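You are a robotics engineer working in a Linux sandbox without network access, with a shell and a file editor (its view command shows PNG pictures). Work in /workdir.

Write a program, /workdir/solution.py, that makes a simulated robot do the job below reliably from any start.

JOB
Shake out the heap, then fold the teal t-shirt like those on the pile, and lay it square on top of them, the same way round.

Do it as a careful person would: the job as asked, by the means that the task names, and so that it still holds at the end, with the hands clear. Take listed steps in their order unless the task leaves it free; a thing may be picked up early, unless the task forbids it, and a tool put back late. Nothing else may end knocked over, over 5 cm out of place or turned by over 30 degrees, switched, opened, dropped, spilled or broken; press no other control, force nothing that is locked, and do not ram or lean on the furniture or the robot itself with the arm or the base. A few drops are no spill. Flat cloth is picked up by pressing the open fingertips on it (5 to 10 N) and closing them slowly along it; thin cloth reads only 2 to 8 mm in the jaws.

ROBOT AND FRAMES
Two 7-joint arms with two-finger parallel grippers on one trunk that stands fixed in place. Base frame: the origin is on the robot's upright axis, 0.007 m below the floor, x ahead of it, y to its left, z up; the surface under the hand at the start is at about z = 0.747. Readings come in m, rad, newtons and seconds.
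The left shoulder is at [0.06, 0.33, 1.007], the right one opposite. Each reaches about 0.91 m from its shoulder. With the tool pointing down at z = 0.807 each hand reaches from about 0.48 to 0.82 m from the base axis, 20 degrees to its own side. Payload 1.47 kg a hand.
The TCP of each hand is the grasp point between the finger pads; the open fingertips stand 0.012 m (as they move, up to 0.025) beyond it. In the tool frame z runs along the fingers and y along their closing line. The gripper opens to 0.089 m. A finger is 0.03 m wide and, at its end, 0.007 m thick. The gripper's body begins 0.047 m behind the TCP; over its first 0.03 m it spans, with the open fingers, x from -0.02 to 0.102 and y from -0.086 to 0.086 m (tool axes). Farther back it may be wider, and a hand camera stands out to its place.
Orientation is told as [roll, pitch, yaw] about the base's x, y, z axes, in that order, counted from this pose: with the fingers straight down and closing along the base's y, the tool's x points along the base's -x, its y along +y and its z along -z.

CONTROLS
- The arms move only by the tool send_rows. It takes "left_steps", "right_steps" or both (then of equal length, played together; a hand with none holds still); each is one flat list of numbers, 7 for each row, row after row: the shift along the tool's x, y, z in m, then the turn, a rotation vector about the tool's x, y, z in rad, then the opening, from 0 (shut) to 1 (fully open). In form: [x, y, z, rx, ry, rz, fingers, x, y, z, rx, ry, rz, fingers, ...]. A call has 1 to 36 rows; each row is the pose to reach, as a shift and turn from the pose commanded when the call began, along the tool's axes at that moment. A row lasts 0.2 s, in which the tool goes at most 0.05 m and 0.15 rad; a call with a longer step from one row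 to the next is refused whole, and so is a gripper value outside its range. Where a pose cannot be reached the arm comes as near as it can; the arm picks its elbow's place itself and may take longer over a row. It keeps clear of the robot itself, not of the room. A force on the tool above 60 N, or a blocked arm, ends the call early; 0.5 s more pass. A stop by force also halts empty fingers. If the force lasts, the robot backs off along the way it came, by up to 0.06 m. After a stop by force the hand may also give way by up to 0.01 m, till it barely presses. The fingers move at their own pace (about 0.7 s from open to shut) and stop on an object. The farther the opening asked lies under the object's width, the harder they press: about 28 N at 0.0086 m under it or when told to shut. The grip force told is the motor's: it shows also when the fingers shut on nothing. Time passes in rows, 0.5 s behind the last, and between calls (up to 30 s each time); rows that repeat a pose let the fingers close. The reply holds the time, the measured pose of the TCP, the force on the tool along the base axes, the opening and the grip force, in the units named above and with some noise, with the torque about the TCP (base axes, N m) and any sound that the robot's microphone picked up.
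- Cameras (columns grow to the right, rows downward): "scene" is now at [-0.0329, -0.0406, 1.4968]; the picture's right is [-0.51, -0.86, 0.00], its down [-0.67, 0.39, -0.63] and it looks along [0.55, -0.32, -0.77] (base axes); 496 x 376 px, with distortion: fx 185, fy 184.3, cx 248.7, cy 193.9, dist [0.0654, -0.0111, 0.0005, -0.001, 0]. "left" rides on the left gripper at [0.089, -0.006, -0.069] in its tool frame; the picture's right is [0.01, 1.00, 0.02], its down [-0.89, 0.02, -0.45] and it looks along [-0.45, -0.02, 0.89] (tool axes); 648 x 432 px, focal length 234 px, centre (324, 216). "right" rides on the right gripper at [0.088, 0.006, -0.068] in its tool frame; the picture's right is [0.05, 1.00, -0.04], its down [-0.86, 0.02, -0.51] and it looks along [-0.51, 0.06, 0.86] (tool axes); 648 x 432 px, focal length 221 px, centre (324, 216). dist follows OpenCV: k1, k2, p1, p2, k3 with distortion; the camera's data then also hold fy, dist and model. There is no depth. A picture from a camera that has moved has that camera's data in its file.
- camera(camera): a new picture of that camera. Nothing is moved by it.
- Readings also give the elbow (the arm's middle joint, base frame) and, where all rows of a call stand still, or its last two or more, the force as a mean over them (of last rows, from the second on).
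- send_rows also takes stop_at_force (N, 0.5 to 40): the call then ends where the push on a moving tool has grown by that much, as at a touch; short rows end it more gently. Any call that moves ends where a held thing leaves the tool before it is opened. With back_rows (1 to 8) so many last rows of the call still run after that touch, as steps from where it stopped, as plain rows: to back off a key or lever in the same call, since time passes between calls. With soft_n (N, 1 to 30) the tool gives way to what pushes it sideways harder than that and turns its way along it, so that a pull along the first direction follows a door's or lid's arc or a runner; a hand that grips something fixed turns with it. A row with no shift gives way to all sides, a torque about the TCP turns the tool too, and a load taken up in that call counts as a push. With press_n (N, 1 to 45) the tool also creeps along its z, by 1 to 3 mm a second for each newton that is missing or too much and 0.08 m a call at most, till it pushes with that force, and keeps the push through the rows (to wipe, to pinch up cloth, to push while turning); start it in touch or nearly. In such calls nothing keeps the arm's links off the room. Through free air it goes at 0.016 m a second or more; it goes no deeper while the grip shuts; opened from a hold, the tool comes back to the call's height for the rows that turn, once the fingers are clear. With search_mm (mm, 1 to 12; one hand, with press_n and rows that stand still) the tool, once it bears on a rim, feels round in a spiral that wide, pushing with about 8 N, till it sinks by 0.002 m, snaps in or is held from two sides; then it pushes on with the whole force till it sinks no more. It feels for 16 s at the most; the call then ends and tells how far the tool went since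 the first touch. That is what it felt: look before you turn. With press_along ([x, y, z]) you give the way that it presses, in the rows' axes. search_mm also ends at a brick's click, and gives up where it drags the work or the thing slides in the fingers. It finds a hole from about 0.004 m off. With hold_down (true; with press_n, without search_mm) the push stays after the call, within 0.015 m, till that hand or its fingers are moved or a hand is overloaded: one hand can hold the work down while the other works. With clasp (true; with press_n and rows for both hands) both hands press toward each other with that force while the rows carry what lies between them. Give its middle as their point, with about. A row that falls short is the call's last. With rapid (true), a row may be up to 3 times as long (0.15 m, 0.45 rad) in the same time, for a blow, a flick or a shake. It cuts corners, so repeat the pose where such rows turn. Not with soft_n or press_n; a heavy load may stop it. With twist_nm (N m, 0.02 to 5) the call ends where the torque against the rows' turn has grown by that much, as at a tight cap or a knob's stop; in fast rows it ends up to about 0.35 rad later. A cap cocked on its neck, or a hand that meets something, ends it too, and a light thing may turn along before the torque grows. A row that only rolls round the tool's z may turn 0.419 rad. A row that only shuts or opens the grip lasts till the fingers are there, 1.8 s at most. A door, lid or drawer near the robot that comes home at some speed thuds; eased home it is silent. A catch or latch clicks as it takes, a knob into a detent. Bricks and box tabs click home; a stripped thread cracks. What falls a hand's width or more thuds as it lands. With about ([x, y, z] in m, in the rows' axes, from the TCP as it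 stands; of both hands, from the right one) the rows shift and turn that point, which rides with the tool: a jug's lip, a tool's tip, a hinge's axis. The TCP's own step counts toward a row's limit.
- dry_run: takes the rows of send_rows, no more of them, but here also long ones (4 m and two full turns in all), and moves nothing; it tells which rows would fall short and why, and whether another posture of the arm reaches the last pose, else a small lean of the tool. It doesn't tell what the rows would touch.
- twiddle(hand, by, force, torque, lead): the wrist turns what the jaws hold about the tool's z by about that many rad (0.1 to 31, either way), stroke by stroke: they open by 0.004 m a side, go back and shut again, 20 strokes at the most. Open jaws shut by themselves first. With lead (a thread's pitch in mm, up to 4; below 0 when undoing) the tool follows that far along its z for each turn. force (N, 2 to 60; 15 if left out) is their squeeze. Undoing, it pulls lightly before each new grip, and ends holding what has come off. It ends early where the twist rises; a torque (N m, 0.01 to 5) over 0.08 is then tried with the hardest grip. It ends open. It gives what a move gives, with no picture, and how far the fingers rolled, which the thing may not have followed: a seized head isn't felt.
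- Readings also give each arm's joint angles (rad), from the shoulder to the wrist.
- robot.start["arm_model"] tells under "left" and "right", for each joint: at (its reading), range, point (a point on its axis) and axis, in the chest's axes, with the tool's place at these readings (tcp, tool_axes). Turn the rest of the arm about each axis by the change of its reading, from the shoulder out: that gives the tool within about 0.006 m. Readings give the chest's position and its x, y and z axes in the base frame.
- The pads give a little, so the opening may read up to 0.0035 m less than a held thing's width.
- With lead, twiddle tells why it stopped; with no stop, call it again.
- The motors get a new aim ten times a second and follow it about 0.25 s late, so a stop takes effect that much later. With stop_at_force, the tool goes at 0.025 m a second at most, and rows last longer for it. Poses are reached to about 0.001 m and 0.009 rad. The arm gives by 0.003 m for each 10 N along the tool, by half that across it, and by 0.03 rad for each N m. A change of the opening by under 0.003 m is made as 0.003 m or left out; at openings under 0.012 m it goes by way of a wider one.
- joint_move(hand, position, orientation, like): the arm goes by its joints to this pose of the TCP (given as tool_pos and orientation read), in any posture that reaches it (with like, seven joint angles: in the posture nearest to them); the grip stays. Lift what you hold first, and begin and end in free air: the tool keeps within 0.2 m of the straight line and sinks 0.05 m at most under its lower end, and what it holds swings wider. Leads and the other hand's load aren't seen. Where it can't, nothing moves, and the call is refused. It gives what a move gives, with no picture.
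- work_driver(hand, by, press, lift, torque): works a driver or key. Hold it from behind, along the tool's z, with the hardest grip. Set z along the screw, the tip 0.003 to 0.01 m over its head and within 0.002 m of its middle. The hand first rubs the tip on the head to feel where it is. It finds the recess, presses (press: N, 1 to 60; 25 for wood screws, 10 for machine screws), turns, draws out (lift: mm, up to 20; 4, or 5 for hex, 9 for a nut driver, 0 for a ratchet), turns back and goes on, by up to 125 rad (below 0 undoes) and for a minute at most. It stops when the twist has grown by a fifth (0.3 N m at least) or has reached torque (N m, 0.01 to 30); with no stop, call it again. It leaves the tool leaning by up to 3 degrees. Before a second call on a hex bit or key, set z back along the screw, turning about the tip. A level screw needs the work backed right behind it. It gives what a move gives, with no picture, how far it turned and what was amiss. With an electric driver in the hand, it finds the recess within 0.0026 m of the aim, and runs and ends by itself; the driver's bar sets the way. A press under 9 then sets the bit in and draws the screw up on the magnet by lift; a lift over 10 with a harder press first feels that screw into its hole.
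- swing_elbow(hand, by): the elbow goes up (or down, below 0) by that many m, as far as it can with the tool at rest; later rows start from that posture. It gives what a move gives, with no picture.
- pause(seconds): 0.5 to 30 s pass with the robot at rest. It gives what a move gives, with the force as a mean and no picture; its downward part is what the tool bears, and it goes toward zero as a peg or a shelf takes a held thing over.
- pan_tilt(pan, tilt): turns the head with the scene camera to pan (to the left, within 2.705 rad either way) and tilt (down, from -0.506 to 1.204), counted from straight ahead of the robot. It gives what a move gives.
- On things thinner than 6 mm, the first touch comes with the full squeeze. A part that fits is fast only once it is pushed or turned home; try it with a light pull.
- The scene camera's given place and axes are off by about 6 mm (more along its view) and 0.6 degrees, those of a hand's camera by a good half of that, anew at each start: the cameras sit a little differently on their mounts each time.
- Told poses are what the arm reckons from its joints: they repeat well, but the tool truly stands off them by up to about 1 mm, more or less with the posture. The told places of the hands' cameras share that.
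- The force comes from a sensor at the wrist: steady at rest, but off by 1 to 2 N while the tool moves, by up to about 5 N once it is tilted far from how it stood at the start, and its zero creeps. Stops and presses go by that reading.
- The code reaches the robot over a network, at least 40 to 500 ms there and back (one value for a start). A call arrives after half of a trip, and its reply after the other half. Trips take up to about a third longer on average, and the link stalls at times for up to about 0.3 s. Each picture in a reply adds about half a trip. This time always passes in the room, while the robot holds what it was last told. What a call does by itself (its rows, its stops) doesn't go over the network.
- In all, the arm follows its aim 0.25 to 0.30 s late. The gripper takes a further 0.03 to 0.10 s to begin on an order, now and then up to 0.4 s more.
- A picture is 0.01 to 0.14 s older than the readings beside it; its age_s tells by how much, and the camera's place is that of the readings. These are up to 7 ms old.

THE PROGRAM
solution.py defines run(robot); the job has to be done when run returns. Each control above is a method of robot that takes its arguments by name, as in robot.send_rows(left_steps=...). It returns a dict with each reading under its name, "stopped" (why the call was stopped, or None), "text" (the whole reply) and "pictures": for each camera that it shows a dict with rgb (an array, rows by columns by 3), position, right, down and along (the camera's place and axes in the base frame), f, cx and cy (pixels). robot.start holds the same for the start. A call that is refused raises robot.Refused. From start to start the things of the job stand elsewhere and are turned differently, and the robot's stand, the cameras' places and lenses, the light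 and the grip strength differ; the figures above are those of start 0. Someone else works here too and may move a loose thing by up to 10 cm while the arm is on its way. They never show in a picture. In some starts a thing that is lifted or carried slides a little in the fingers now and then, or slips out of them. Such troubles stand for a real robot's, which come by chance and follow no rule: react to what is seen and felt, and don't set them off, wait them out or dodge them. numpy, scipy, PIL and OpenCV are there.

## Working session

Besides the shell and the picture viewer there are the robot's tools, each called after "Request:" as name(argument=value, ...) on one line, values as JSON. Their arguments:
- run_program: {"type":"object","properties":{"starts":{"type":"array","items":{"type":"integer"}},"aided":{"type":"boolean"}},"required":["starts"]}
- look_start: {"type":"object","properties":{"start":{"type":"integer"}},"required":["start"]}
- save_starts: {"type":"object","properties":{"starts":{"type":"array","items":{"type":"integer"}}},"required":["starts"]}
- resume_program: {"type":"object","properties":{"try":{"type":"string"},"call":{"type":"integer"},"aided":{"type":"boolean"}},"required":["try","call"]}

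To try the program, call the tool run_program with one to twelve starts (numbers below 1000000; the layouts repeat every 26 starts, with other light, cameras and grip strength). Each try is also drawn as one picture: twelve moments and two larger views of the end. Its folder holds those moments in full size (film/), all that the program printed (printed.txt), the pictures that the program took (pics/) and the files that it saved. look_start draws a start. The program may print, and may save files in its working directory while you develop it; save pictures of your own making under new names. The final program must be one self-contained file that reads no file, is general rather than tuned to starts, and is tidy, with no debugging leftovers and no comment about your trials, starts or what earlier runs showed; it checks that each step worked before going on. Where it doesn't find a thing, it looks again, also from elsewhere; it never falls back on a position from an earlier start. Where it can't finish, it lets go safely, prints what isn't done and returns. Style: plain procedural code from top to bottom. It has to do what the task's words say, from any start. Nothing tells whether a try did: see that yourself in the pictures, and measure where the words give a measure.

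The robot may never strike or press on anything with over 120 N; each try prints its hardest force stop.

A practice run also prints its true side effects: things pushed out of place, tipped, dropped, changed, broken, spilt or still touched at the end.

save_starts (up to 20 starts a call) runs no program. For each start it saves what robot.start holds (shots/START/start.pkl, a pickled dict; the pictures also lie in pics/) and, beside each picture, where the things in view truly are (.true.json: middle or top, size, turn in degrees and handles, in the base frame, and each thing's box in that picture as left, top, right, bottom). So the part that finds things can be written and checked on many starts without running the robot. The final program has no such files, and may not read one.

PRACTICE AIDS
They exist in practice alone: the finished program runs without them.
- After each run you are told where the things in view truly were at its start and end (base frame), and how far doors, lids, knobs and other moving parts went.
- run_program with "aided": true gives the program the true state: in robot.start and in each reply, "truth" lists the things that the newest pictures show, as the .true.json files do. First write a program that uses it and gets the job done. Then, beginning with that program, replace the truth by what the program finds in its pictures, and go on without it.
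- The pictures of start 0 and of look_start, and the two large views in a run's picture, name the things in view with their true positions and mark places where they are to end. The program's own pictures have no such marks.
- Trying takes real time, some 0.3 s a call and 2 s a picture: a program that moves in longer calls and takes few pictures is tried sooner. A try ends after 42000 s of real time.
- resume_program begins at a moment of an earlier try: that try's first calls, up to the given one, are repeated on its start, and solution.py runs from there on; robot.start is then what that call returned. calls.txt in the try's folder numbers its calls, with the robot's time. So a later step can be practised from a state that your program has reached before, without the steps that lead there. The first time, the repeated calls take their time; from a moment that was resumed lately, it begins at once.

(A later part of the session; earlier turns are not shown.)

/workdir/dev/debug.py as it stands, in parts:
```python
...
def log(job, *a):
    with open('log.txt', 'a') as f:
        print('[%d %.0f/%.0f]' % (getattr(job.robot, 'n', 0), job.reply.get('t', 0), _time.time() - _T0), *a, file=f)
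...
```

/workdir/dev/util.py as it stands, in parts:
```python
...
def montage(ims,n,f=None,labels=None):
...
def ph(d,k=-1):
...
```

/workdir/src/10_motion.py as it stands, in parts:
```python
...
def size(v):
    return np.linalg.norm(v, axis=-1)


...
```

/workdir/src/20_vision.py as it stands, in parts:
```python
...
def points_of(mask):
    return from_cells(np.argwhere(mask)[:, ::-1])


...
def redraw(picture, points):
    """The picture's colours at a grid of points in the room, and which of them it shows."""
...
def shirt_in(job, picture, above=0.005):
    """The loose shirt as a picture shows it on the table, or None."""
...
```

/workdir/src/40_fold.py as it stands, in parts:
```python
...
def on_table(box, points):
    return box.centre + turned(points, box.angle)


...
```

View /workdir/view/a.png

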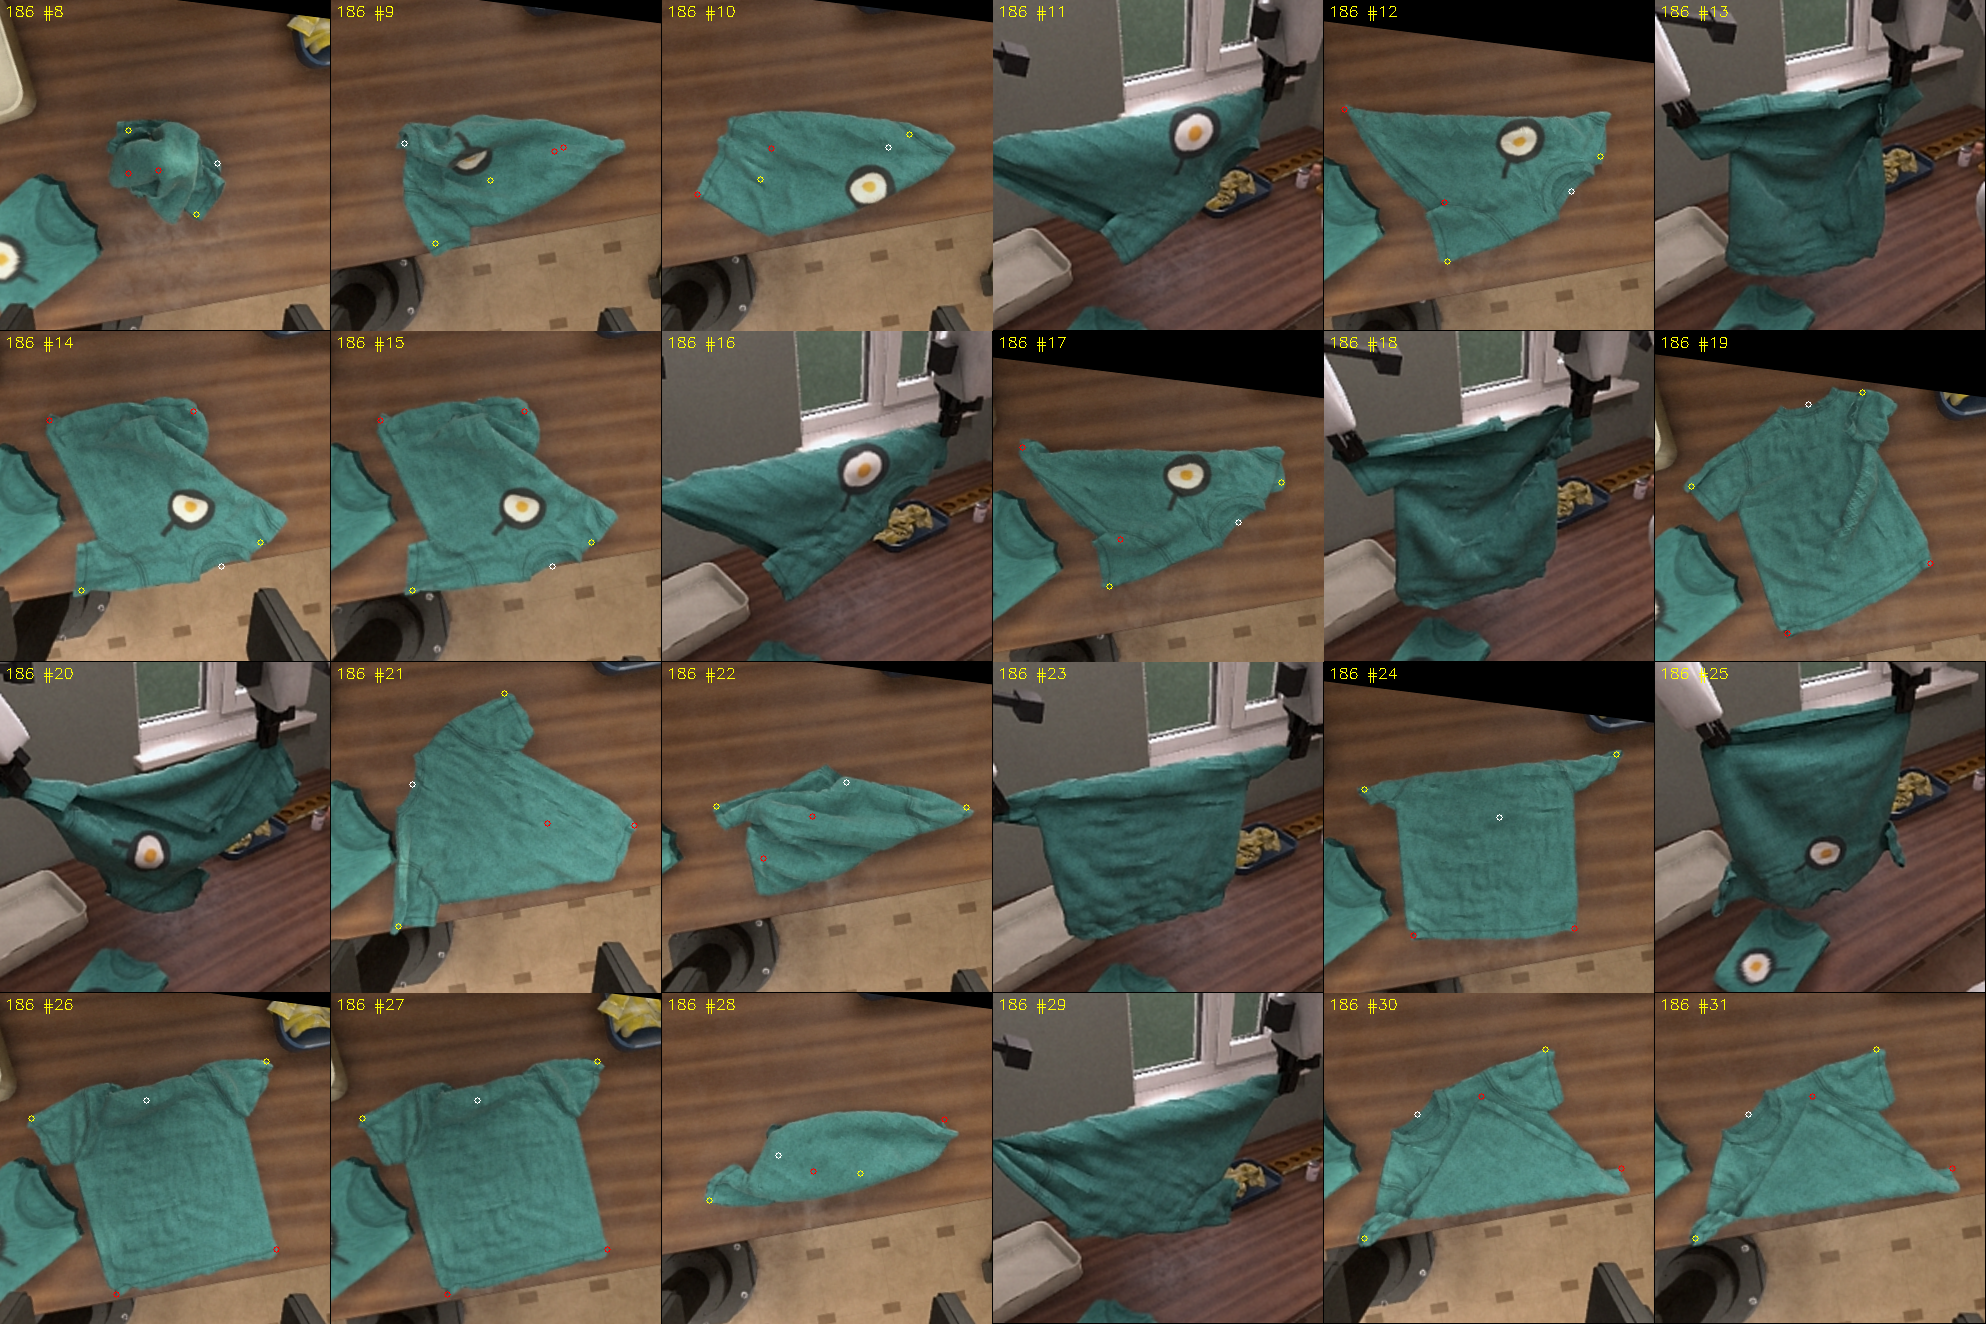

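```bash
cd /workdir && MARK=1 python3 dev/seq.py 1.1 6 0.3 033_start189:15,17,19,21,23,25,26,27,28,29 033_start190:13:22 033_start188:24:27; sed -n '/NEAT/,$p' runs/033_start189/log.txt | cut -c1-330 | head -32;  grep '!!' runs/033_start188/log.txt | grep -v stop_at | cut -c1-600
```

```text
[116 354/2879] NEAT? [0.112 0.351 0.506 0.266] 0.422965332019782 0.17423804518806646
[117 361/2894]  mv l [ 0.645 -0.253  0.796 -1.485  0.08  -0.841] F[-3.1, 0.7, 13.8] g54.3:1 r [ 0.655 -0.391  0.781 -1.478 -0.081  0.108] F[0.1, 0.3, -0.1] g51.7:0  
[118 364/2964]  mv l [ 0.618 -0.242  0.791 -1.482  0.045 -0.826] F[3.9, -1.9, 15.4] g0.0:21 r [ 0.632 -0.396  0.777 -1.477 -0.07   0.104] F[1.2, 0.4, 7.4] g3.4:28 {'press_n': 7} 
[119 367/3028]  mv l [ 0.647 -0.235  0.844 -1.471  0.021 -0.829] F[0.0, -0.2, 0.0] g30.0:0 r [ 0.664 -0.392  0.841 -1.478 -0.078  0.108] F[0.3, 0.4, -0.3] g29.6:0  
[120 373/3034]  mv l [0.381 0.5   1.12  0.486 0.    0.   ] F[0.0, -0.2, 0.3] g88.9:0  
[121 377/3038]  mv r [ 0.391 -0.348  1.111  0.     0.286 -0.002] F[0.0, -0.3, 0.2] g87.0:0  
[122 377/3038] photo 26 right {'own_corners': [[0.264, -0.408, 0.77], [0.249, -0.359, 0.768], [0.564, -0.391, 0.761], [0.551, -0.359, 0.77]], 'neck': [0.658, -0.329, 0.75], 'lies_open': 0.48, 'top_z': 0.801}
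[122 377/3038] MOVED? [0.001 0.001]
[123 384/3050]  mv l [ 0.64  -0.254  0.792 -1.485  0.075 -0.833] F[-2.7, 0.2, 12.0] g61.2:1 r [ 0.648 -0.395  0.782 -1.482 -0.082  0.107] F[0.0, 0.1, 0.4] g60.4:0  
[124 386/3100]  mv l [ 0.616 -0.248  0.791 -1.49   0.053 -0.832] F[-0.2, -0.5, 0.3] g0.4:28 r [ 0.63  -0.397  0.778 -1.482 -0.068  0.106] F[-0.1, 0.1, 1.6] g5.7:10 {'press_n': 7} !! stopped in row 11 (left hand): the held thing left the tool; the commanded pose is now the measured one ['stopped in row 11 (left hand): the held th
[125 390/3146]  mv l [ 0.651 -0.242  0.861 -1.488  0.051 -0.835] F[-0.1, -0.1, -0.3] g29.6:0 r [ 0.663 -0.392  0.847 -1.482 -0.07   0.106] F[0.0, 0.3, 0.0] g30.0:0  
[126 395/3151]  mv l [ 0.379  0.501  1.12   0.489 -0.004 -0.002] F[-0.2, -0.1, -0.3] g88.9:0  
[127 400/3154]  mv r [ 0.388 -0.35   1.11  -0.003  0.288  0.001] F[-0.1, -0.4, 0.0] g88.9:0  
[128 400/3155] photo 27 right {'own_corners': [[0.264, -0.407, 0.77], [0.249, -0.359, 0.769], [0.572, -0.39, 0.76], [0.561, -0.36, 0.77]], 'neck': [0.663, -0.324, 0.75], 'lies_open': 0.49, 'top_z': 0.799}
[128 400/3155] MOVED? [0.001 0.001]
[129 407/3164]  mv l [ 0.641 -0.256  0.802 -1.49   0.083 -0.8  ] F[-5.8, 1.3, 19.0] g68.8:1 r [ 0.649 -0.394  0.783 -1.478 -0.083  0.103] F[0.1, 0.0, 0.0] g69.2:0  
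[130 410/3214]  mv l [ 0.596 -0.24   0.777 -1.469  0.007 -0.794] F[0.2, 0.7, 3.5] g0.4:28 r [ 0.617 -0.398  0.777 -1.473 -0.068  0.106] F[0.8, 1.1, 9.5] g6.5:19 {'press_n': 7} 
[131 414/3278]  mv l [ 0.63  -0.235  0.843 -1.468  0.004 -0.788] F[-0.2, -0.2, -0.2] g30.4:0 r [ 0.649 -0.394  0.839 -1.476 -0.08   0.108] F[0.1, 0.4, -0.3] g30.4:0  
[132 421/3282]  mv l [ 0.38   0.5    1.119  0.489  0.003 -0.002] F[-0.1, -0.3, -0.4] g88.9:0  
[133 426/3286]  mv r [ 0.393 -0.35   1.111 -0.001  0.281  0.002] F[-0.5, -0.2, -0.2] g87.0:0  
[134 426/3287] photo 28 right {'own_corners': [[0.267, -0.406, 0.771], [0.254, -0.359, 0.769], [0.578, -0.391, 0.76], [0.568, -0.36, 0.771]], 'neck': [0.67, -0.326, 0.75], 'lies_open': 0.49, 'top_z': 0.798}
[134 426/3287] MOVED? [0.001 0.001]
[135 429/3289]  mv r [ 0.419 -0.501  1.151 -0.442  0.005 -0.   ] F[0.0, 0.5, 0.1] g87.0:0  
[136 431/3292]  mv r [ 0.396 -0.35   1.159  0.002  0.282 -0.008] F[-0.1, -0.2, -0.2] g87.0:0  
[137 431/3292] photo 29 right {'own_corners': [[0.267, -0.406, 0.771], [0.254, -0.359, 0.769], [0.578, -0.391, 0.76], [0.568, -0.36, 0.771]], 'neck': [0.67, -0.326, 0.75], 'lies_open': 0.49, 'top_z': 0.798}
[137 431/3292] MOVED? [0.001 0.001]
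[137 431/3292] SINGLE tip [ 0.67  -0.408] 0.012793799862265587
[138 436/3300]  mv r [ 0.657 -0.395  0.782 -0.753  0.002  0.005] F[0.3, 0.0, 0.1] g45.2:0  
[139 443/3440]  mv r [ 0.658 -0.396  0.776 -0.76   0.004 -0.001] F[-0.6, -0.7, 6.7] g6.8:5 {'press_n': 7} 
[140 448/3506]  mv r [ 0.424 -0.374  1.37  -1.414  0.234 -0.004] F[-0.3, 0.1, -0.8] g4.2:28  
[141 451/3557]  mv r [ 0.423 -0.373  1.371 -1.414  0.235 -0.004] F[-0.4, 0.0, -0.9] g4.2:28 {'rapid': True} 
[142 456/3649]  mv r [ 0.48  -0.695  0.787 -1.412  0.002  0.005] F[0.0, 0.5, -0.3] g4.2:28  
[107 282/2247]  mv l [ 0.518 -0.256  0.891 -1.987 -0.113 -0.25 ] F[0.4, 0.0, -0.4] g49.6:0 r [ 0.463 -0.377  0.905 -1.985  0.043  0.094] F[-0.3, -0.4, -0.2] g49.6:0  !! None ['left hand out of reach, approached as far as the arm can: row 5 (row 5: the arm is stretched; short by 0.009 m and 0.0 rad)']
[108 283/2248]  mv l [ 0.517 -0.255  0.902 -1.986 -0.11  -0.255] F[0.3, -0.2, 0.2] g49.6:0  !! None ['left hand out of reach, approached as far as the arm can: row 2 (row 2: the arm is stretched; short by 0.005 m and 0.0 rad)']
```

View /workdir/view/a.png

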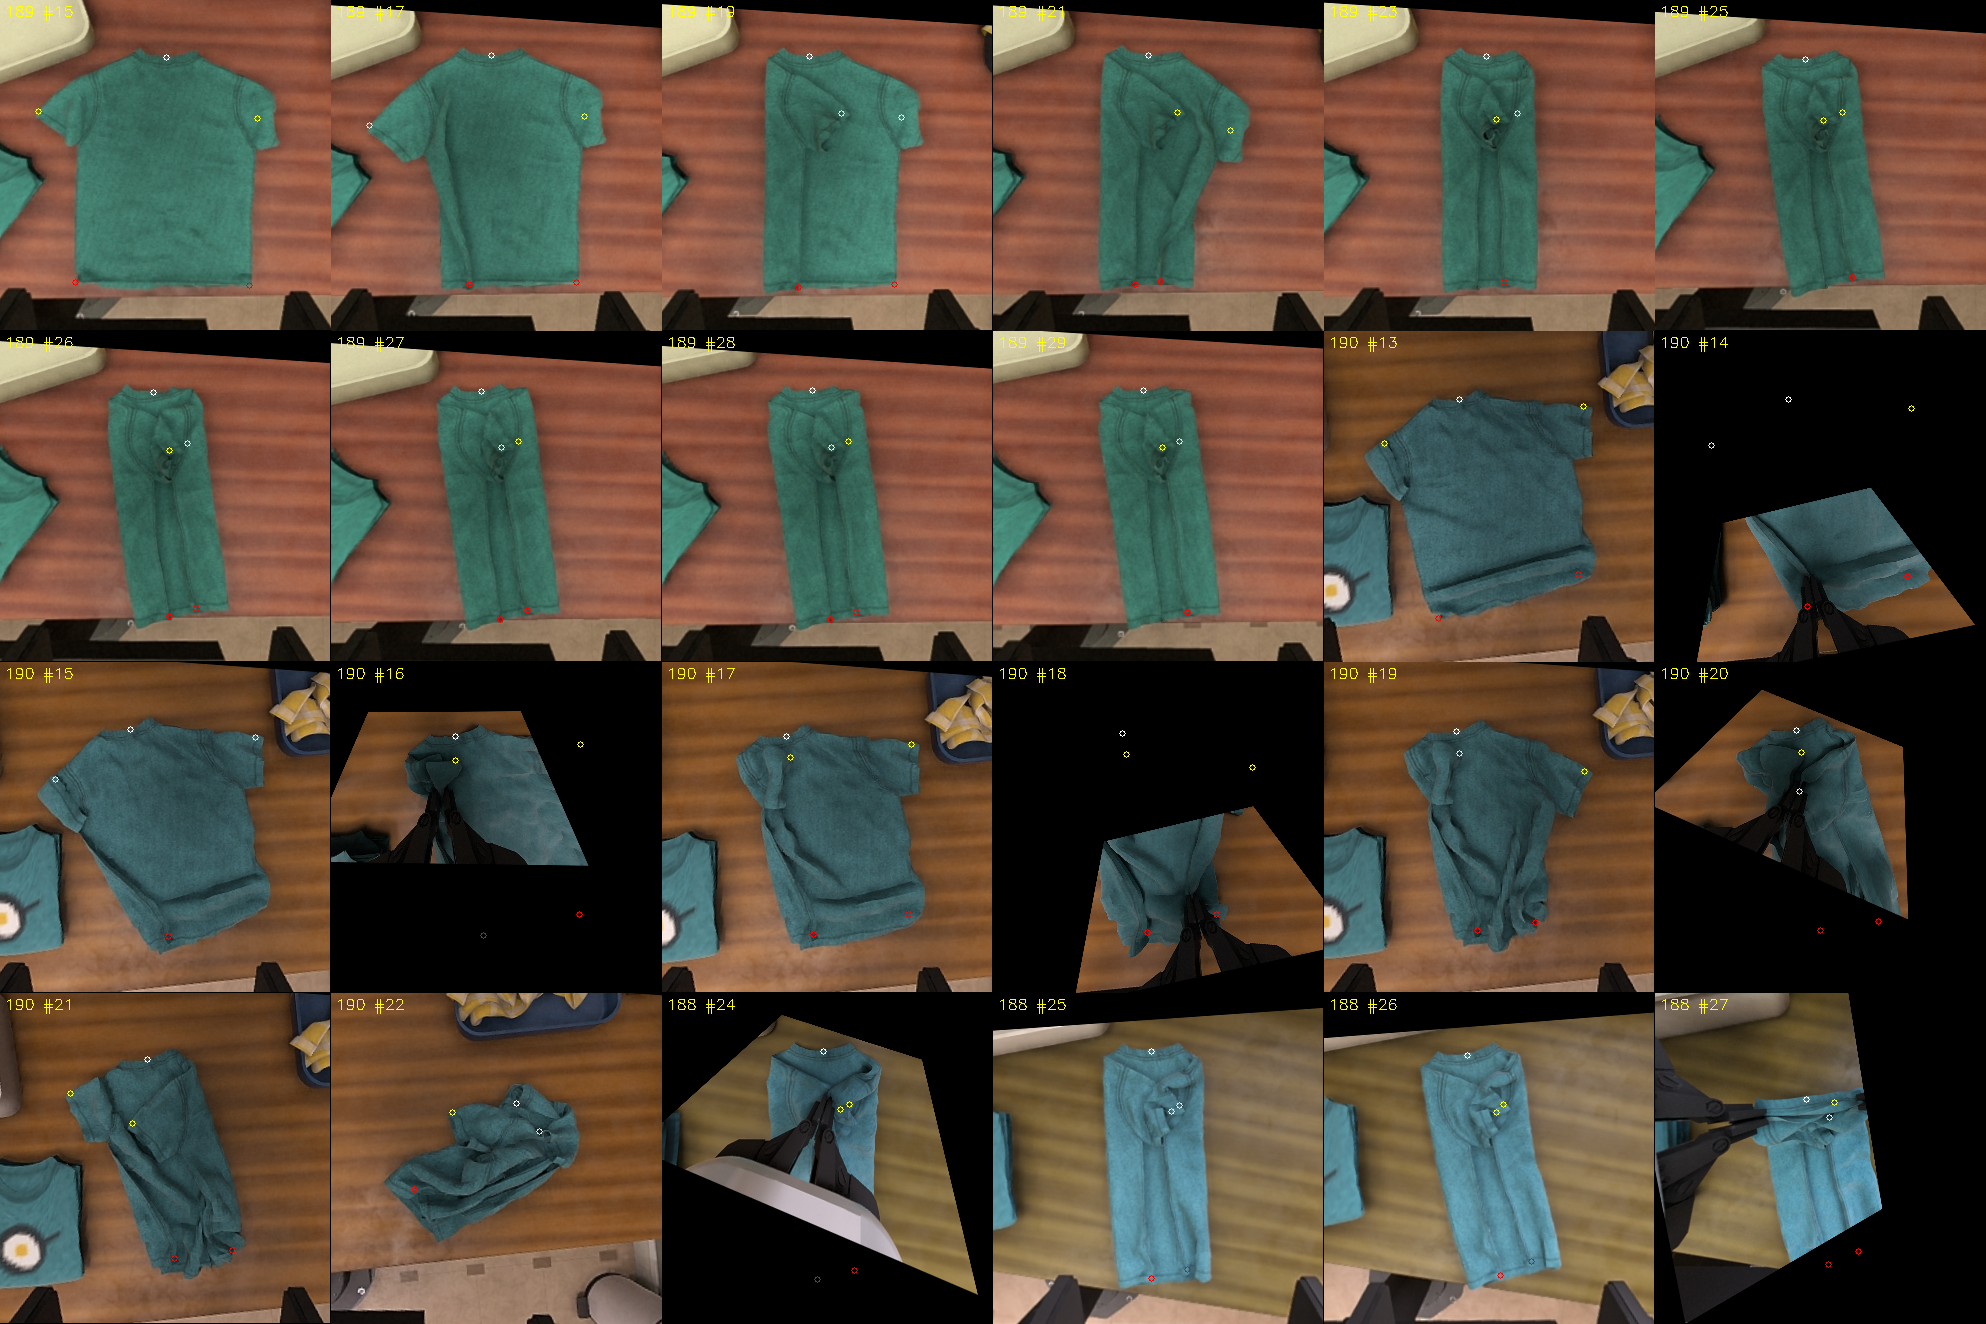

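```bash
cd /workdir && cat dev/rawm.py; python3 dev/rawm.py 480 4 033_start187:30,31,32,33 033_start191:33,34,35,36 033_start183:30,31,32,33 033_start182:27,28,29,30 ; for s in 187 191 182; do sed -n '/NEAT/,/AIM/p' runs/033_start$s/log.txt | cut -c1-260 | head -22 | grep -v -E "MOVED|UP"; done
```

```text
# rawm.py width ncol run:k1,k2 ... raw pictures
from util import *
w=int(sys.argv[1]); h=w*2//3; ims=[];L=[]
for a in sys.argv[3:]:
    d,ks=a.split(':')
    for k in ks.split(','):
        job,p,T=ph(d,int(k)); im=p['rgb']
        if im.shape[1]==496:
            c=proj(p,T['centre'] if T else job.reply['right_tool_pos'])[0].astype(int); im=np.pad(im,((90,90),(90,90),(0,0)))[c[1]+30:c[1]+150,c[0]:c[0]+180]
        ims.append(cv2.resize(im,(w,h),interpolation=cv2.INTER_CUBIC));L.append(d.split('start')[1]+' #'+k)
montage(ims,int(sys.argv[2]),'view/a.png',L)
[119 328/2728] NEAT? [0.378 0.084 0.442 0.804] 0.41291171939172555 0.1838801585134231
[120 335/2741]  mv l [ 0.668 -0.23   0.781 -1.185  0.227 -0.629] F[-0.5, 0.7, -0.3] g54.5:0 r [ 0.723 -0.36   0.781 -1.187 -0.105  0.074] F[0.2, 0.6, -0.9] g53.1:0  
[121 338/2791]  mv l [ 0.649 -0.247  0.776 -1.188  0.231 -0.639] F[0.9, 2.0, 7.2] g7.5:18 r [ 0.699 -0.369  0.776 -1.182 -0.091  0.074] F[1.8, 1.5, 6.6] g4.9:27 {'press_n': 7} 
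[122 339/2828]  mv l [ 0.576 -0.275  0.836 -1.191  0.204 -0.319] F[0.0, -1.1, 0.1] g7.5:17 r [ 0.629 -0.401  0.836 -1.19  -0.06   0.104] F[-0.8, 1.3, -1.0] g4.9:28  
[123 339/2832] photo 30 left {'own_corners': [[0.372, -0.495, 0.766], [0.356, -0.434, 0.767], [0.54, -0.256, 0.798], [0.583, -0.37, 0.761]], 'neck': [0.62, -0.334, 0.809], 'lies_open': 0.37, 'top_z': 0.837}
[124 339/2839] photo 31 right {'own_corners': [[0.372, -0.495, 0.766], [0.356, -0.434, 0.767], [0.54, -0.256, 0.798], [0.583, -0.37, 0.761]], 'neck': [0.62, -0.334, 0.809], 'lies_open': 0.37, 'top_z': 0.837}
[125 343/2931]  mv l [ 0.529 -0.299  0.924 -1.141  0.206 -0.332] F[0.3, -0.5, 0.3] g7.2:17 r [ 0.587 -0.424  0.923 -1.142 -0.04   0.098] F[-0.3, 1.9, -1.1] g4.9:29  
[126 343/2936] photo 32 right {'own_corners': [[0.408, -0.468, 0.766], [0.395, -0.405, 0.767], [0.496, -0.278, 0.883], [0.585, -0.439, 0.833]], 'neck': [0.575, -0.357, 0.896], 'lies_open': 0.27, 'top_z': 0.925}
[126 343/2936] HALVE 1 0.03 0.03463174452343612 [ 0.671 -0.232  0.724 -0.362] [ 0.396 -0.361  0.46  -0.486]
[127 346/3039]  mv l [ 0.401 -0.363  0.792 -1.101  0.134 -0.284] F[0.6, -0.5, 5.0] g7.2:17 r [ 0.463 -0.482  0.786 -1.107 -0.045  0.097] F[0.5, 1.5, 2.4] g4.9:27  
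[128 349/3106]  mv l [ 0.337 -0.391  0.856 -1.101  0.135 -0.27 ] F[0.0, 0.4, -0.6] g29.9:0 r [ 0.4   -0.512  0.857 -1.107 -0.046  0.097] F[0.4, 0.5, -0.3] g29.6:0  
[129 355/3126]  mv l [ 0.379  0.501  1.119  0.488 -0.002 -0.003] F[-0.3, 0.1, 0.3] g87.3:0  
[130 357/3128]  mv l [ 0.38   0.499  1.12   0.493 -0.001  0.002] F[-0.4, 0.1, 0.2] g87.3:0 {'joint': 1} 
[131 360/3131]  mv r [ 0.437 -0.383  1.102  0.     0.324  0.003] F[-0.2, -0.9, 0.2] g86.7:0  
[132 360/3132] photo 33 right {'own_corners': [[0.356, -0.484, 0.761], [0.349, -0.433, 0.754], [0.306, -0.371, 0.756], [0.434, -0.515, 0.752]], 'neck': [0.395, -0.433, 0.776], 'lies_open': 0.23, 'top_z': 0.813}
[132 360/3132] AIM 401.03531652559195 65.37167701020427 [ 0.411 -0.42 ] -2.6817493291982197 0.19779968207481807 0.17669086280254986 [0.081 0.215 1.315 0.059 0.028] [0.649 0.111 0.631]
[149 413/3644] NEAT? [0.543 0.059 0.775 0.74 ] 0.2065217146527914 0.18087705970089352
[149 413/3644] PRINT? [ 0.022 -0.001]
[150 419/3664]  mv l [ 0.561 -0.177  0.784 -1.732 -0.191 -0.255] F[-0.5, 0.5, 1.0] g54.8:0 r [ 0.537 -0.316  0.782 -1.731 -0.133  0.128] F[-0.1, 1.2, -0.3] g55.1:0  
[139 421/3640] NEAT? [0.049 0.179 0.564 0.611] 0.4212620748482021 0.18459855286037546
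[140 429/3656]  mv l [ 0.275 -0.281  0.77  -1.455  0.109 -0.713] F[-0.7, 0.2, 0.3] g53.2:0 r [ 0.291 -0.429  0.771 -1.456  0.041  0.272] F[0.0, 0.1, 0.1] g54.9:0  
[141 432/3704]  mv l [ 0.302 -0.286  0.768 -1.458  0.113 -0.722] F[-2.3, 0.9, 7.7] g4.0:7 r [ 0.319 -0.427  0.768 -1.463  0.047  0.265] F[-0.7, -0.7, 4.8] g4.4:28 {'press_n': 7} 
[142 435/3761]  mv l [ 0.374 -0.277  0.829 -1.457  0.034 -0.276] F[-0.9, -1.2, 0.0] g3.2:5 r [ 0.387 -0.419  0.831 -1.457 -0.019  0.102] F[0.1, 1.5, -0.1] g4.4:28  
[143 435/3767] photo 33 left {'own_corners': [[0.669, -0.313, 0.765], [0.647, -0.351, 0.761], [0.405, -0.346, 0.754], [0.412, -0.372, 0.774]], 'neck': [0.363, -0.357, 0.804], 'lies_open': 0.4, 'top_z': 0.828}
[144 435/3774] photo 34 right {'own_corners': [[0.669, -0.313, 0.765], [0.647, -0.351, 0.761], [0.405, -0.347, 0.754], [0.412, -0.372, 0.774]], 'neck': [0.363, -0.357, 0.804], 'lies_open': 0.4, 'top_z': 0.828}
[145 438/3826]  mv l [ 0.464 -0.266  0.92  -1.463  0.029 -0.285] F[-0.9, -0.9, -0.1] g3.2:5 r [ 0.479 -0.406  0.919 -1.468 -0.006  0.098] F[0.5, 0.7, 0.1] g4.4:28  
[146 438/3831] photo 35 right {'own_corners': [[0.669, -0.312, 0.765], [0.646, -0.351, 0.761], [0.504, -0.335, 0.827], [0.557, -0.27, 0.785]], 'neck': [0.453, -0.346, 0.893], 'lies_open': 0.29, 'top_z': 0.917}
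[146 438/3831] HALVE -1 0 -0.0059678443892999256 [ 0.303 -0.284  0.32  -0.43 ] [ 0.614 -0.244  0.628 -0.39 ]
[147 441/3918]  mv l [ 0.618 -0.245  0.78  -1.483  0.156 -0.429] F[-1.3, -0.3, 1.8] g3.2:5 r [ 0.634 -0.387  0.779 -1.477 -0.01   0.101] F[0.1, 0.1, 3.8] g4.4:28  
[148 445/3994]  mv l [ 0.687 -0.237  0.849 -1.481  0.354 -0.6  ] F[-0.5, 0.1, -0.1] g30.0:0 r [ 0.702 -0.379  0.845 -1.476 -0.015  0.104] F[0.0, -0.2, 0.0] g30.4:0  
[149 450/3999]  mv l [ 0.382  0.5    1.122  0.487 -0.002  0.004] F[-0.6, 0.1, 0.2] g86.4:0  
[150 455/4004]  mv r [ 0.487 -0.325  1.099  0.001  0.321 -0.004] F[0.3, 0.1, -0.2] g87.6:0  
[151 457/4006]  mv r [ 0.488 -0.323  1.097 -0.004  0.316 -0.001] F[0.6, 0.5, -0.1] g87.6:0 {'joint': 1} 
[152 457/4007] photo 36 right {'own_corners': [[0.724, -0.317, 0.762], [0.698, -0.333, 0.749], [0.651, -0.309, 0.743], [0.633, -0.262, 0.746]], 'neck': [0.674, -0.32, 0.779], 'lies_open': 0.25, 'top_z': 0.8}
[152 457/4007] AIM 35.30703264424576 0.021463931255341528 [ 0.639 -0.31 ] 0.00451662352292681 0.20636970599936988 0.18869689202930534 [-0.221 -0.001 -0.101  0.036 -0.059] [0.344 0.01  0.298]
[159 481/4208] NEAT? [0.392 0.423 0.13  0.506] 0.2077278333347673 0.18972217059573476
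[159 481/4208] PRINT? [0.    0.001]
[160 487/4231]  mv l [ 0.484 -0.246  0.775 -1.616 -0.163 -0.267] F[-0.8, 0.4, 0.5] g54.0:0 r [ 0.478 -0.388  0.773 -1.617 -0.14   0.101] F[-0.1, -0.3, 0.2] g51.6:0  
[112 332/2549] NEAT? [0.135 0.302 0.416 0.486] 0.42305279694462183 0.17556724993049183
[113 340/2563]  mv l [ 0.647 -0.208  0.785 -1.334  0.062 -0.552] F[-0.5, 0.5, -0.9] g54.7:0 r [ 0.678 -0.343  0.781 -1.333 -0.094  0.092] F[0.1, -0.2, 0.3] g51.6:0  
[114 342/2616]  mv l [ 0.624 -0.22   0.778 -1.326  0.075 -0.558] F[1.7, 0.0, 7.1] g4.1:27 r [ 0.655 -0.345  0.778 -1.333 -0.087  0.088] F[0.9, 0.7, 7.4] g4.1:27 {'press_n': 7} 
[115 344/2654]  mv l [ 0.547 -0.231  0.836 -1.337  0.056 -0.292] F[0.2, -1.1, -0.7] g4.1:27 r [ 0.579 -0.363  0.839 -1.336 -0.034  0.11 ] F[-0.3, 1.8, 0.2] g4.1:27  
[116 344/2658] photo 27 left {'own_corners': [[0.282, -0.369, 0.767], [0.289, -0.344, 0.769], [0.547, -0.293, 0.799], [0.541, -0.295, 0.769]], 'neck': [0.572, -0.299, 0.818], 'lies_open': 0.37, 'top_z': 0.832}
[117 344/2664] photo 28 right {'own_corners': [[0.282, -0.369, 0.767], [0.289, -0.344, 0.769], [0.547, -0.293, 0.799], [0.54, -0.295, 0.769]], 'neck': [0.572, -0.299, 0.818], 'lies_open': 0.37, 'top_z': 0.832}
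[118 348/2730]  mv l [ 0.491 -0.244  0.936 -1.377  0.06  -0.304] F[-0.2, -0.9, -0.9] g4.1:27 r [ 0.517 -0.376  0.934 -1.374 -0.02   0.11 ] F[-0.2, 1.0, 0.3] g4.1:27  
[119 348/2734] photo 29 right {'own_corners': [[0.33, -0.363, 0.767], [0.333, -0.331, 0.769], [0.486, -0.325, 0.879], [0.454, -0.342, 0.829]], 'neck': [0.513, -0.312, 0.913], 'lies_open': 0.27, 'top_z': 0.931}
[119 348/2734] HALVE 1 0.03 0.04139804360610749 [ 0.648 -0.209  0.681 -0.345] [ 0.342 -0.271  0.363 -0.409]
[120 352/2817]  mv l [ 0.353 -0.272  0.789 -1.424  0.052 -0.308] F[-0.9, -1.0, 1.9] g4.1:27 r [ 0.375 -0.404  0.788 -1.42  -0.019  0.11 ] F[-0.5, 1.0, 3.3] g4.1:27  
[121 354/2887]  mv l [ 0.285 -0.285  0.859 -1.422  0.051 -0.305] F[-0.2, 0.8, -0.4] g29.5:0 r [ 0.304 -0.417  0.857 -1.421 -0.016  0.109] F[0.0, -0.1, 0.2] g29.5:0  
[122 360/2900]  mv l [0.38  0.499 1.121 0.493 0.001 0.003] F[-0.3, 0.4, -0.4] g88.8:0  
[123 361/2902]  mv l [0.38  0.5   1.12  0.491 0.001 0.003] F[0.2, 0.4, -0.1] g88.8:0 {'joint': 1} 
[124 366/2906]  mv r [ 0.379 -0.322  1.106 -0.002  0.326 -0.001] F[0.0, 0.1, 0.3] g87.1:0  
[125 366/2907]  mv r [ 0.378 -0.322  1.106 -0.004  0.326 -0.001] F[-0.1, -0.1, 0.4] g87.1:0 {'joint': 1} 
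[126 366/2907] photo 30 right {'own_corners': [[0.326, -0.357, 0.765], [0.326, -0.334, 0.763], [0.367, -0.352, 0.769], [0.39, -0.339, 0.761]], 'neck': [0.303, -0.351, 0.756], 'lies_open': 0.26, 'top_z': 0.785}
[126 366/2908] AIM 370.1245689483377 20.541296514528725 [ 0.403 -0.329] -2.9446527837898056 0.2141311003527679 0.1819811124315162 [-0.019  0.119  1.669  0.067  0.016] [0.712 0.    0.682]
[142 418/3359] NEAT? [0.307 0.004 0.195 0.39 ] 0.21151364768370645 0.18199344978104523
[142 418/3359] PRINT? [-0.     0.007]
```

View /workdir/view/a.png

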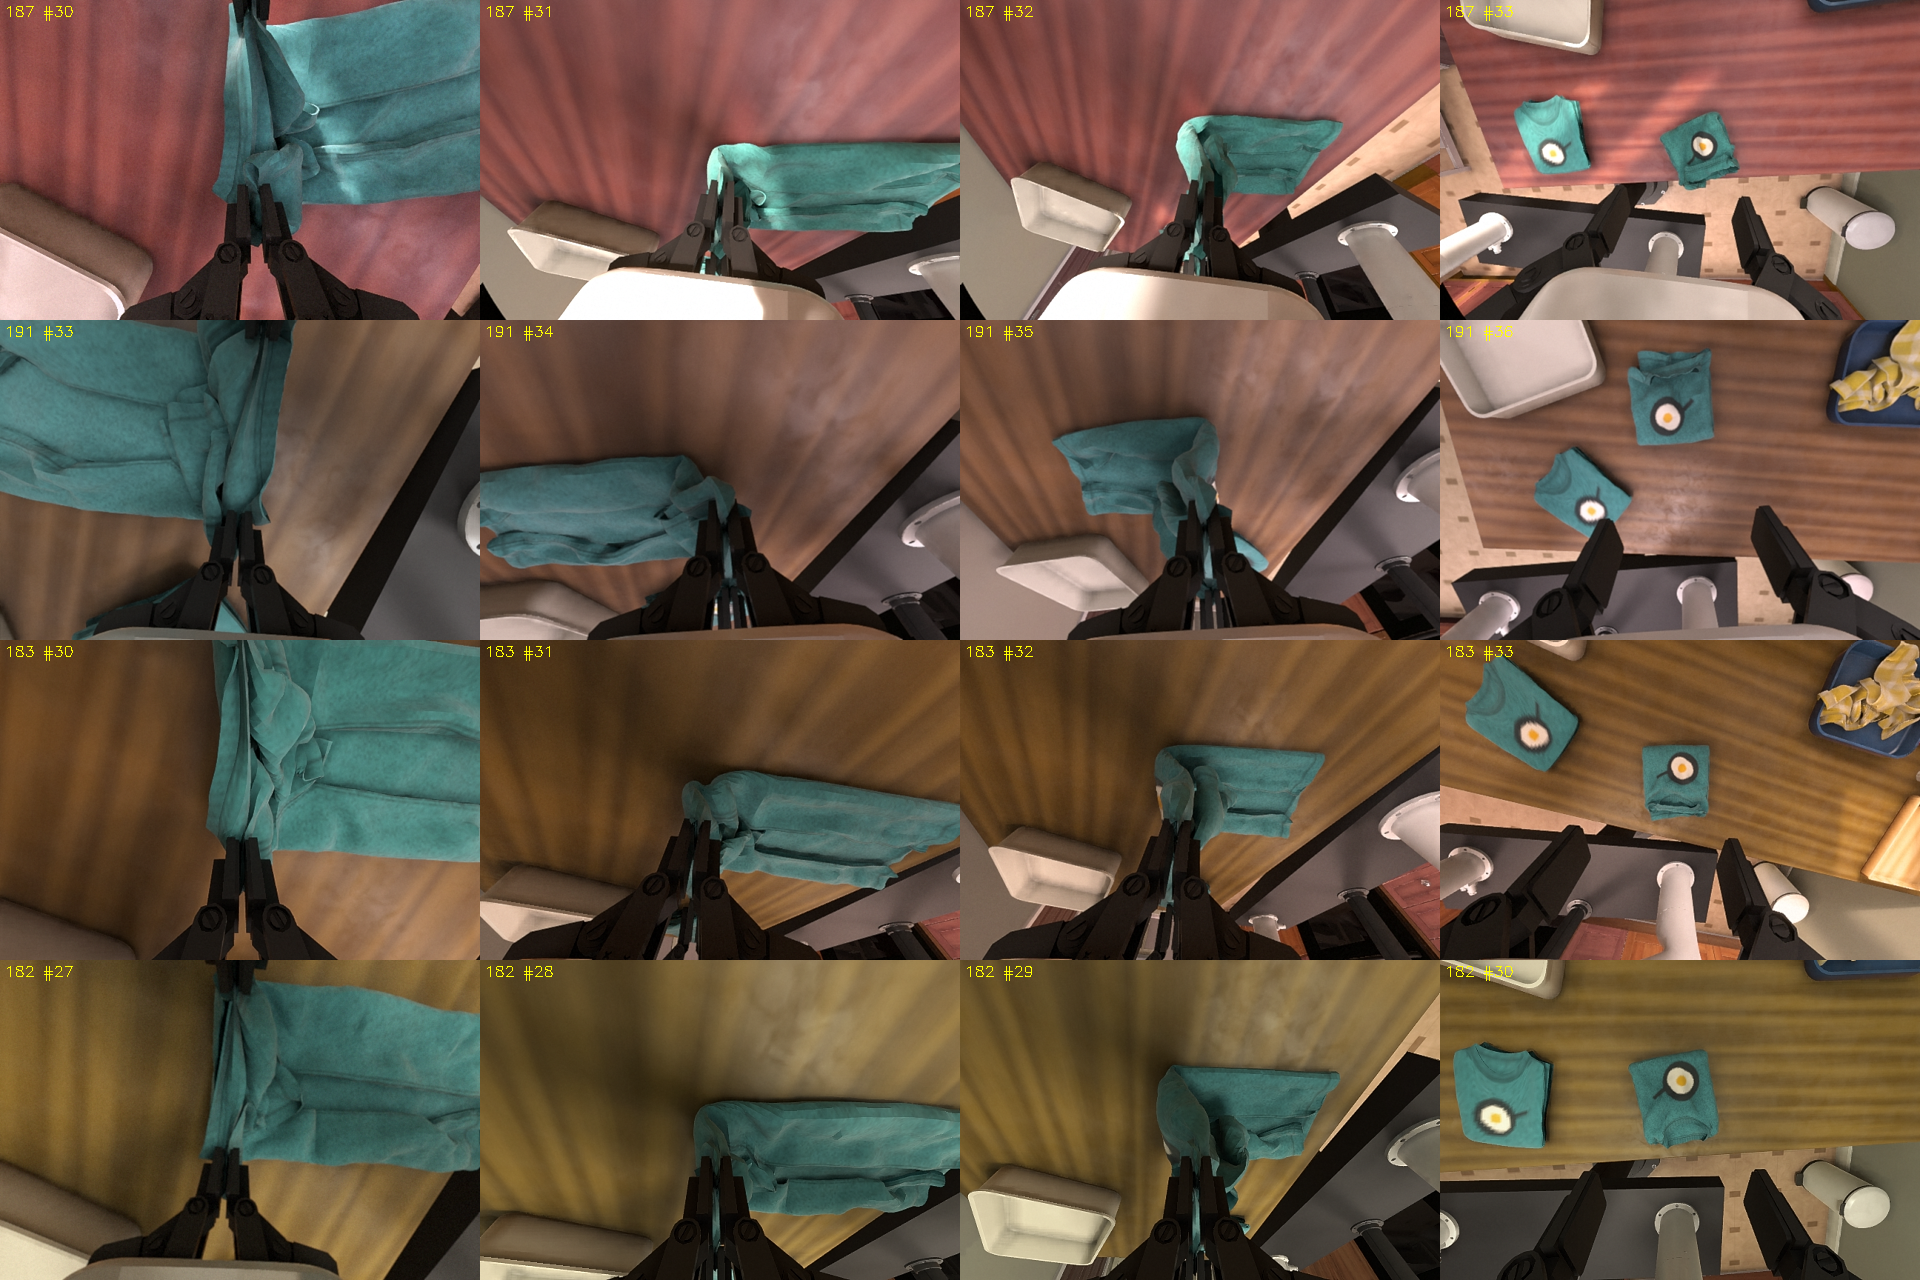

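```bash
cd /workdir && cat > dev/t_flap.py <<'E'
from t_fit import *
out=[]
for d in sorted(glob.glob('runs/0*_start*')):
    if int(d[5:8])<28 or not os.path.exists(d+'/log.txt'): continue
    L=open(d+'/log.txt').read().split('\n')
    H=[i for i,l in enumerate(L) if '] HALVE' in l]
    for i in H:
        a=max(j for j in range(i) if 'AIM' in L[j])
        P=[j for j in range(a,i) if "'press_n': 7" in L[j]]
        tries=[(re.findall(r'g([\d.]+):',L[j-1]),re.findall(r'g([\d.]+:\d+)',L[j])) for j in P]
        ks=[int(l.split(' photo ')[1].split()[0]) for l in L[i:] if ' photo ' in l]
        if not ks: continue
        job,p,T=ph(d[5:],ks[0]); job.pile=ph(d[5:])[0].pile
        sh=shirt_in(job,p,0.025)
        if not sh or not sh.print.any() or not T: print(d,'no print'); continue
        dist=size(points_of(sh.print).mean(0)-T['neck'][:2])
        print(d[5:],'neck-print %.0f top %.0f'%(1000*dist,1000*(T['top_z']-job.table)),' | '.join('%.0f>%s'%(np.mean([float(x) for x in g]),','.join(h)) for g,h in tries))
E
python3 dev/t_flap.py
```

```text
runs/028_start78 no print
028_start80 neck-print 130 top 45 45>2.3:26,3.6:25
028_start81 neck-print 142 top 44 45>6.9:4,8.0:2
runs/028_start84 no print
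028_start86 neck-print 143 top 46 45>2.3:20,4.2:25
runs/028_start87 no print
runs/028_start88 no print
runs/028_start89 no print
029_start104 neck-print 106 top 50 45>6.8:3,4.2:26
029_start105 neck-print 157 top 58 45>2.9:20,6.8:5
runs/029_start106 no print
029_start108 neck-print 133 top 49 44>2.3:19,4.3:22
029_start109 neck-print 149 top 44 45>3.5:20,8.1:4
029_start111 neck-print 118 top 58 45>2.5:25,5.9:3
029_start113 neck-print 138 top 47 45>2.2:16,7.2:3
runs/029_start114 no print
runs/029_start115 no print
030_start130 neck-print 145 top 41 45>6.0:3,4.8:21
030_start131 neck-print 136 top 40 45>2.0:26,6.8:5
030_start134 neck-print 134 top 56 45>4.4:18,2.1:24 | 53>4.0:9,4.7:6
030_start135 neck-print 143 top 39 45>3.3:20,3.6:20
030_start136 neck-print 105 top 58 45>4.3:22,3.5:28
030_start137 neck-print 151 top 41 45>3.6:28,5.2:4
030_start138 neck-print 142 top 39 45>3.6:22,4.4:22
030_start139 neck-print 78 top 53 46>2.4:20,6.1:13
030_start140 neck-print 142 top 46 45>4.1:27,2.8:27
032_start157 neck-print 146 top 44 47>1.9:28,8.1:4
032_start158 neck-print 162 top 44 45>2.0:28,2.8:26
032_start161 neck-print 148 top 48 45>2.1:28,3.2:11
032_start162 neck-print 140 top 43 45>2.7:20,3.2:20
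032_start163 neck-print 137 top 44 45>2.0:28,3.6:28
032_start165 neck-print 117 top 48 45>3.2:28,3.2:25
032_start166 neck-print 146 top 46 45>2.0:28,2.4:28
runs/032_start167 no print
033_start182 neck-print 149 top 37 53>4.1:27,4.1:27
033_start183 neck-print 101 top 45 52>4.3:17,4.3:27
033_start185 neck-print 139 top 50 52>4.3:28,3.6:28
033_start187 neck-print 42 top 66 54>7.5:18,4.9:27
033_start188 neck-print 108 top 51 52>4.0:28,4.0:28
033_start191 neck-print 79 top 63 54>4.0:7,4.4:28
033_start192 neck-print 68 top 78 54>4.8:28,4.3:27
033_start193 neck-print 143 top 43 53>2.8:23,3.9:23
```

```bash
cd /workdir && cat > dev/t_collar.py <<'E'
from t_fit import *
def cases():
  for d in sorted(glob.glob('runs/0*_start*')):
    if int(d[5:8])<int(os.environ.get('FROM',28)) or not os.path.exists(d+'/log.txt'): continue
    k=0;ks=[];pk=[]
    for l in open(d+'/log.txt'):
        if ' photo ' in l: k=int(l.split(' photo ')[1].split()[0])
        if 'ONPILE?' in l: ks.append(k)
        if '] PILE' in l and not ks: pk.append(k)
    if not ks: continue
    ks=[k for k in ks if k+1 not in ks]
    for k in ks:
        job,p,T=ph(d[5:],k)
        yield d.split('start')[1],job,ph(d[5:],pk[-2])[1],p,T
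def crop(p,box,z):
    P=on_table(box,np.dstack(np.meshgrid(np.arange(.13,-.13,-.001),np.arange(.12,-.12,-.001),indexing='ij')))
    return redraw(p,np.insert(P,2,z,axis=-1))[0]
if __name__=='__main__':
  ims=[];L=[];D=[]
  for s,job,p0,p,T in cases():
    a,b=crop(p0,job.pile,job.table+.036),crop(p,job.pile,job.table+.058)
    D.append((s,a,b,T))
    ims+=[(b*110/np.median(b[...,1])).clip(0,255).astype('u1')];L+=[s]
  for k in (0,5,10,15,20): ims.append(D[k][1].clip(0,255).astype('u1'));L.append('pile')
  pickle.dump(D,open('view/finals.pkl','wb'))
  montage(ims,8,'view/a.png',L)
E
python3 dev/t_collar.py
```

```text
Traceback (most recent call last):
  File "/workdir/dev/t_collar.py", line 24, in <module>
    for k in (0,5,10,15,20): ims.append(D[k][1].clip(0,255).astype('u1'));L.append('pile')
                                        ~^^^
IndexError: list index out of range
```

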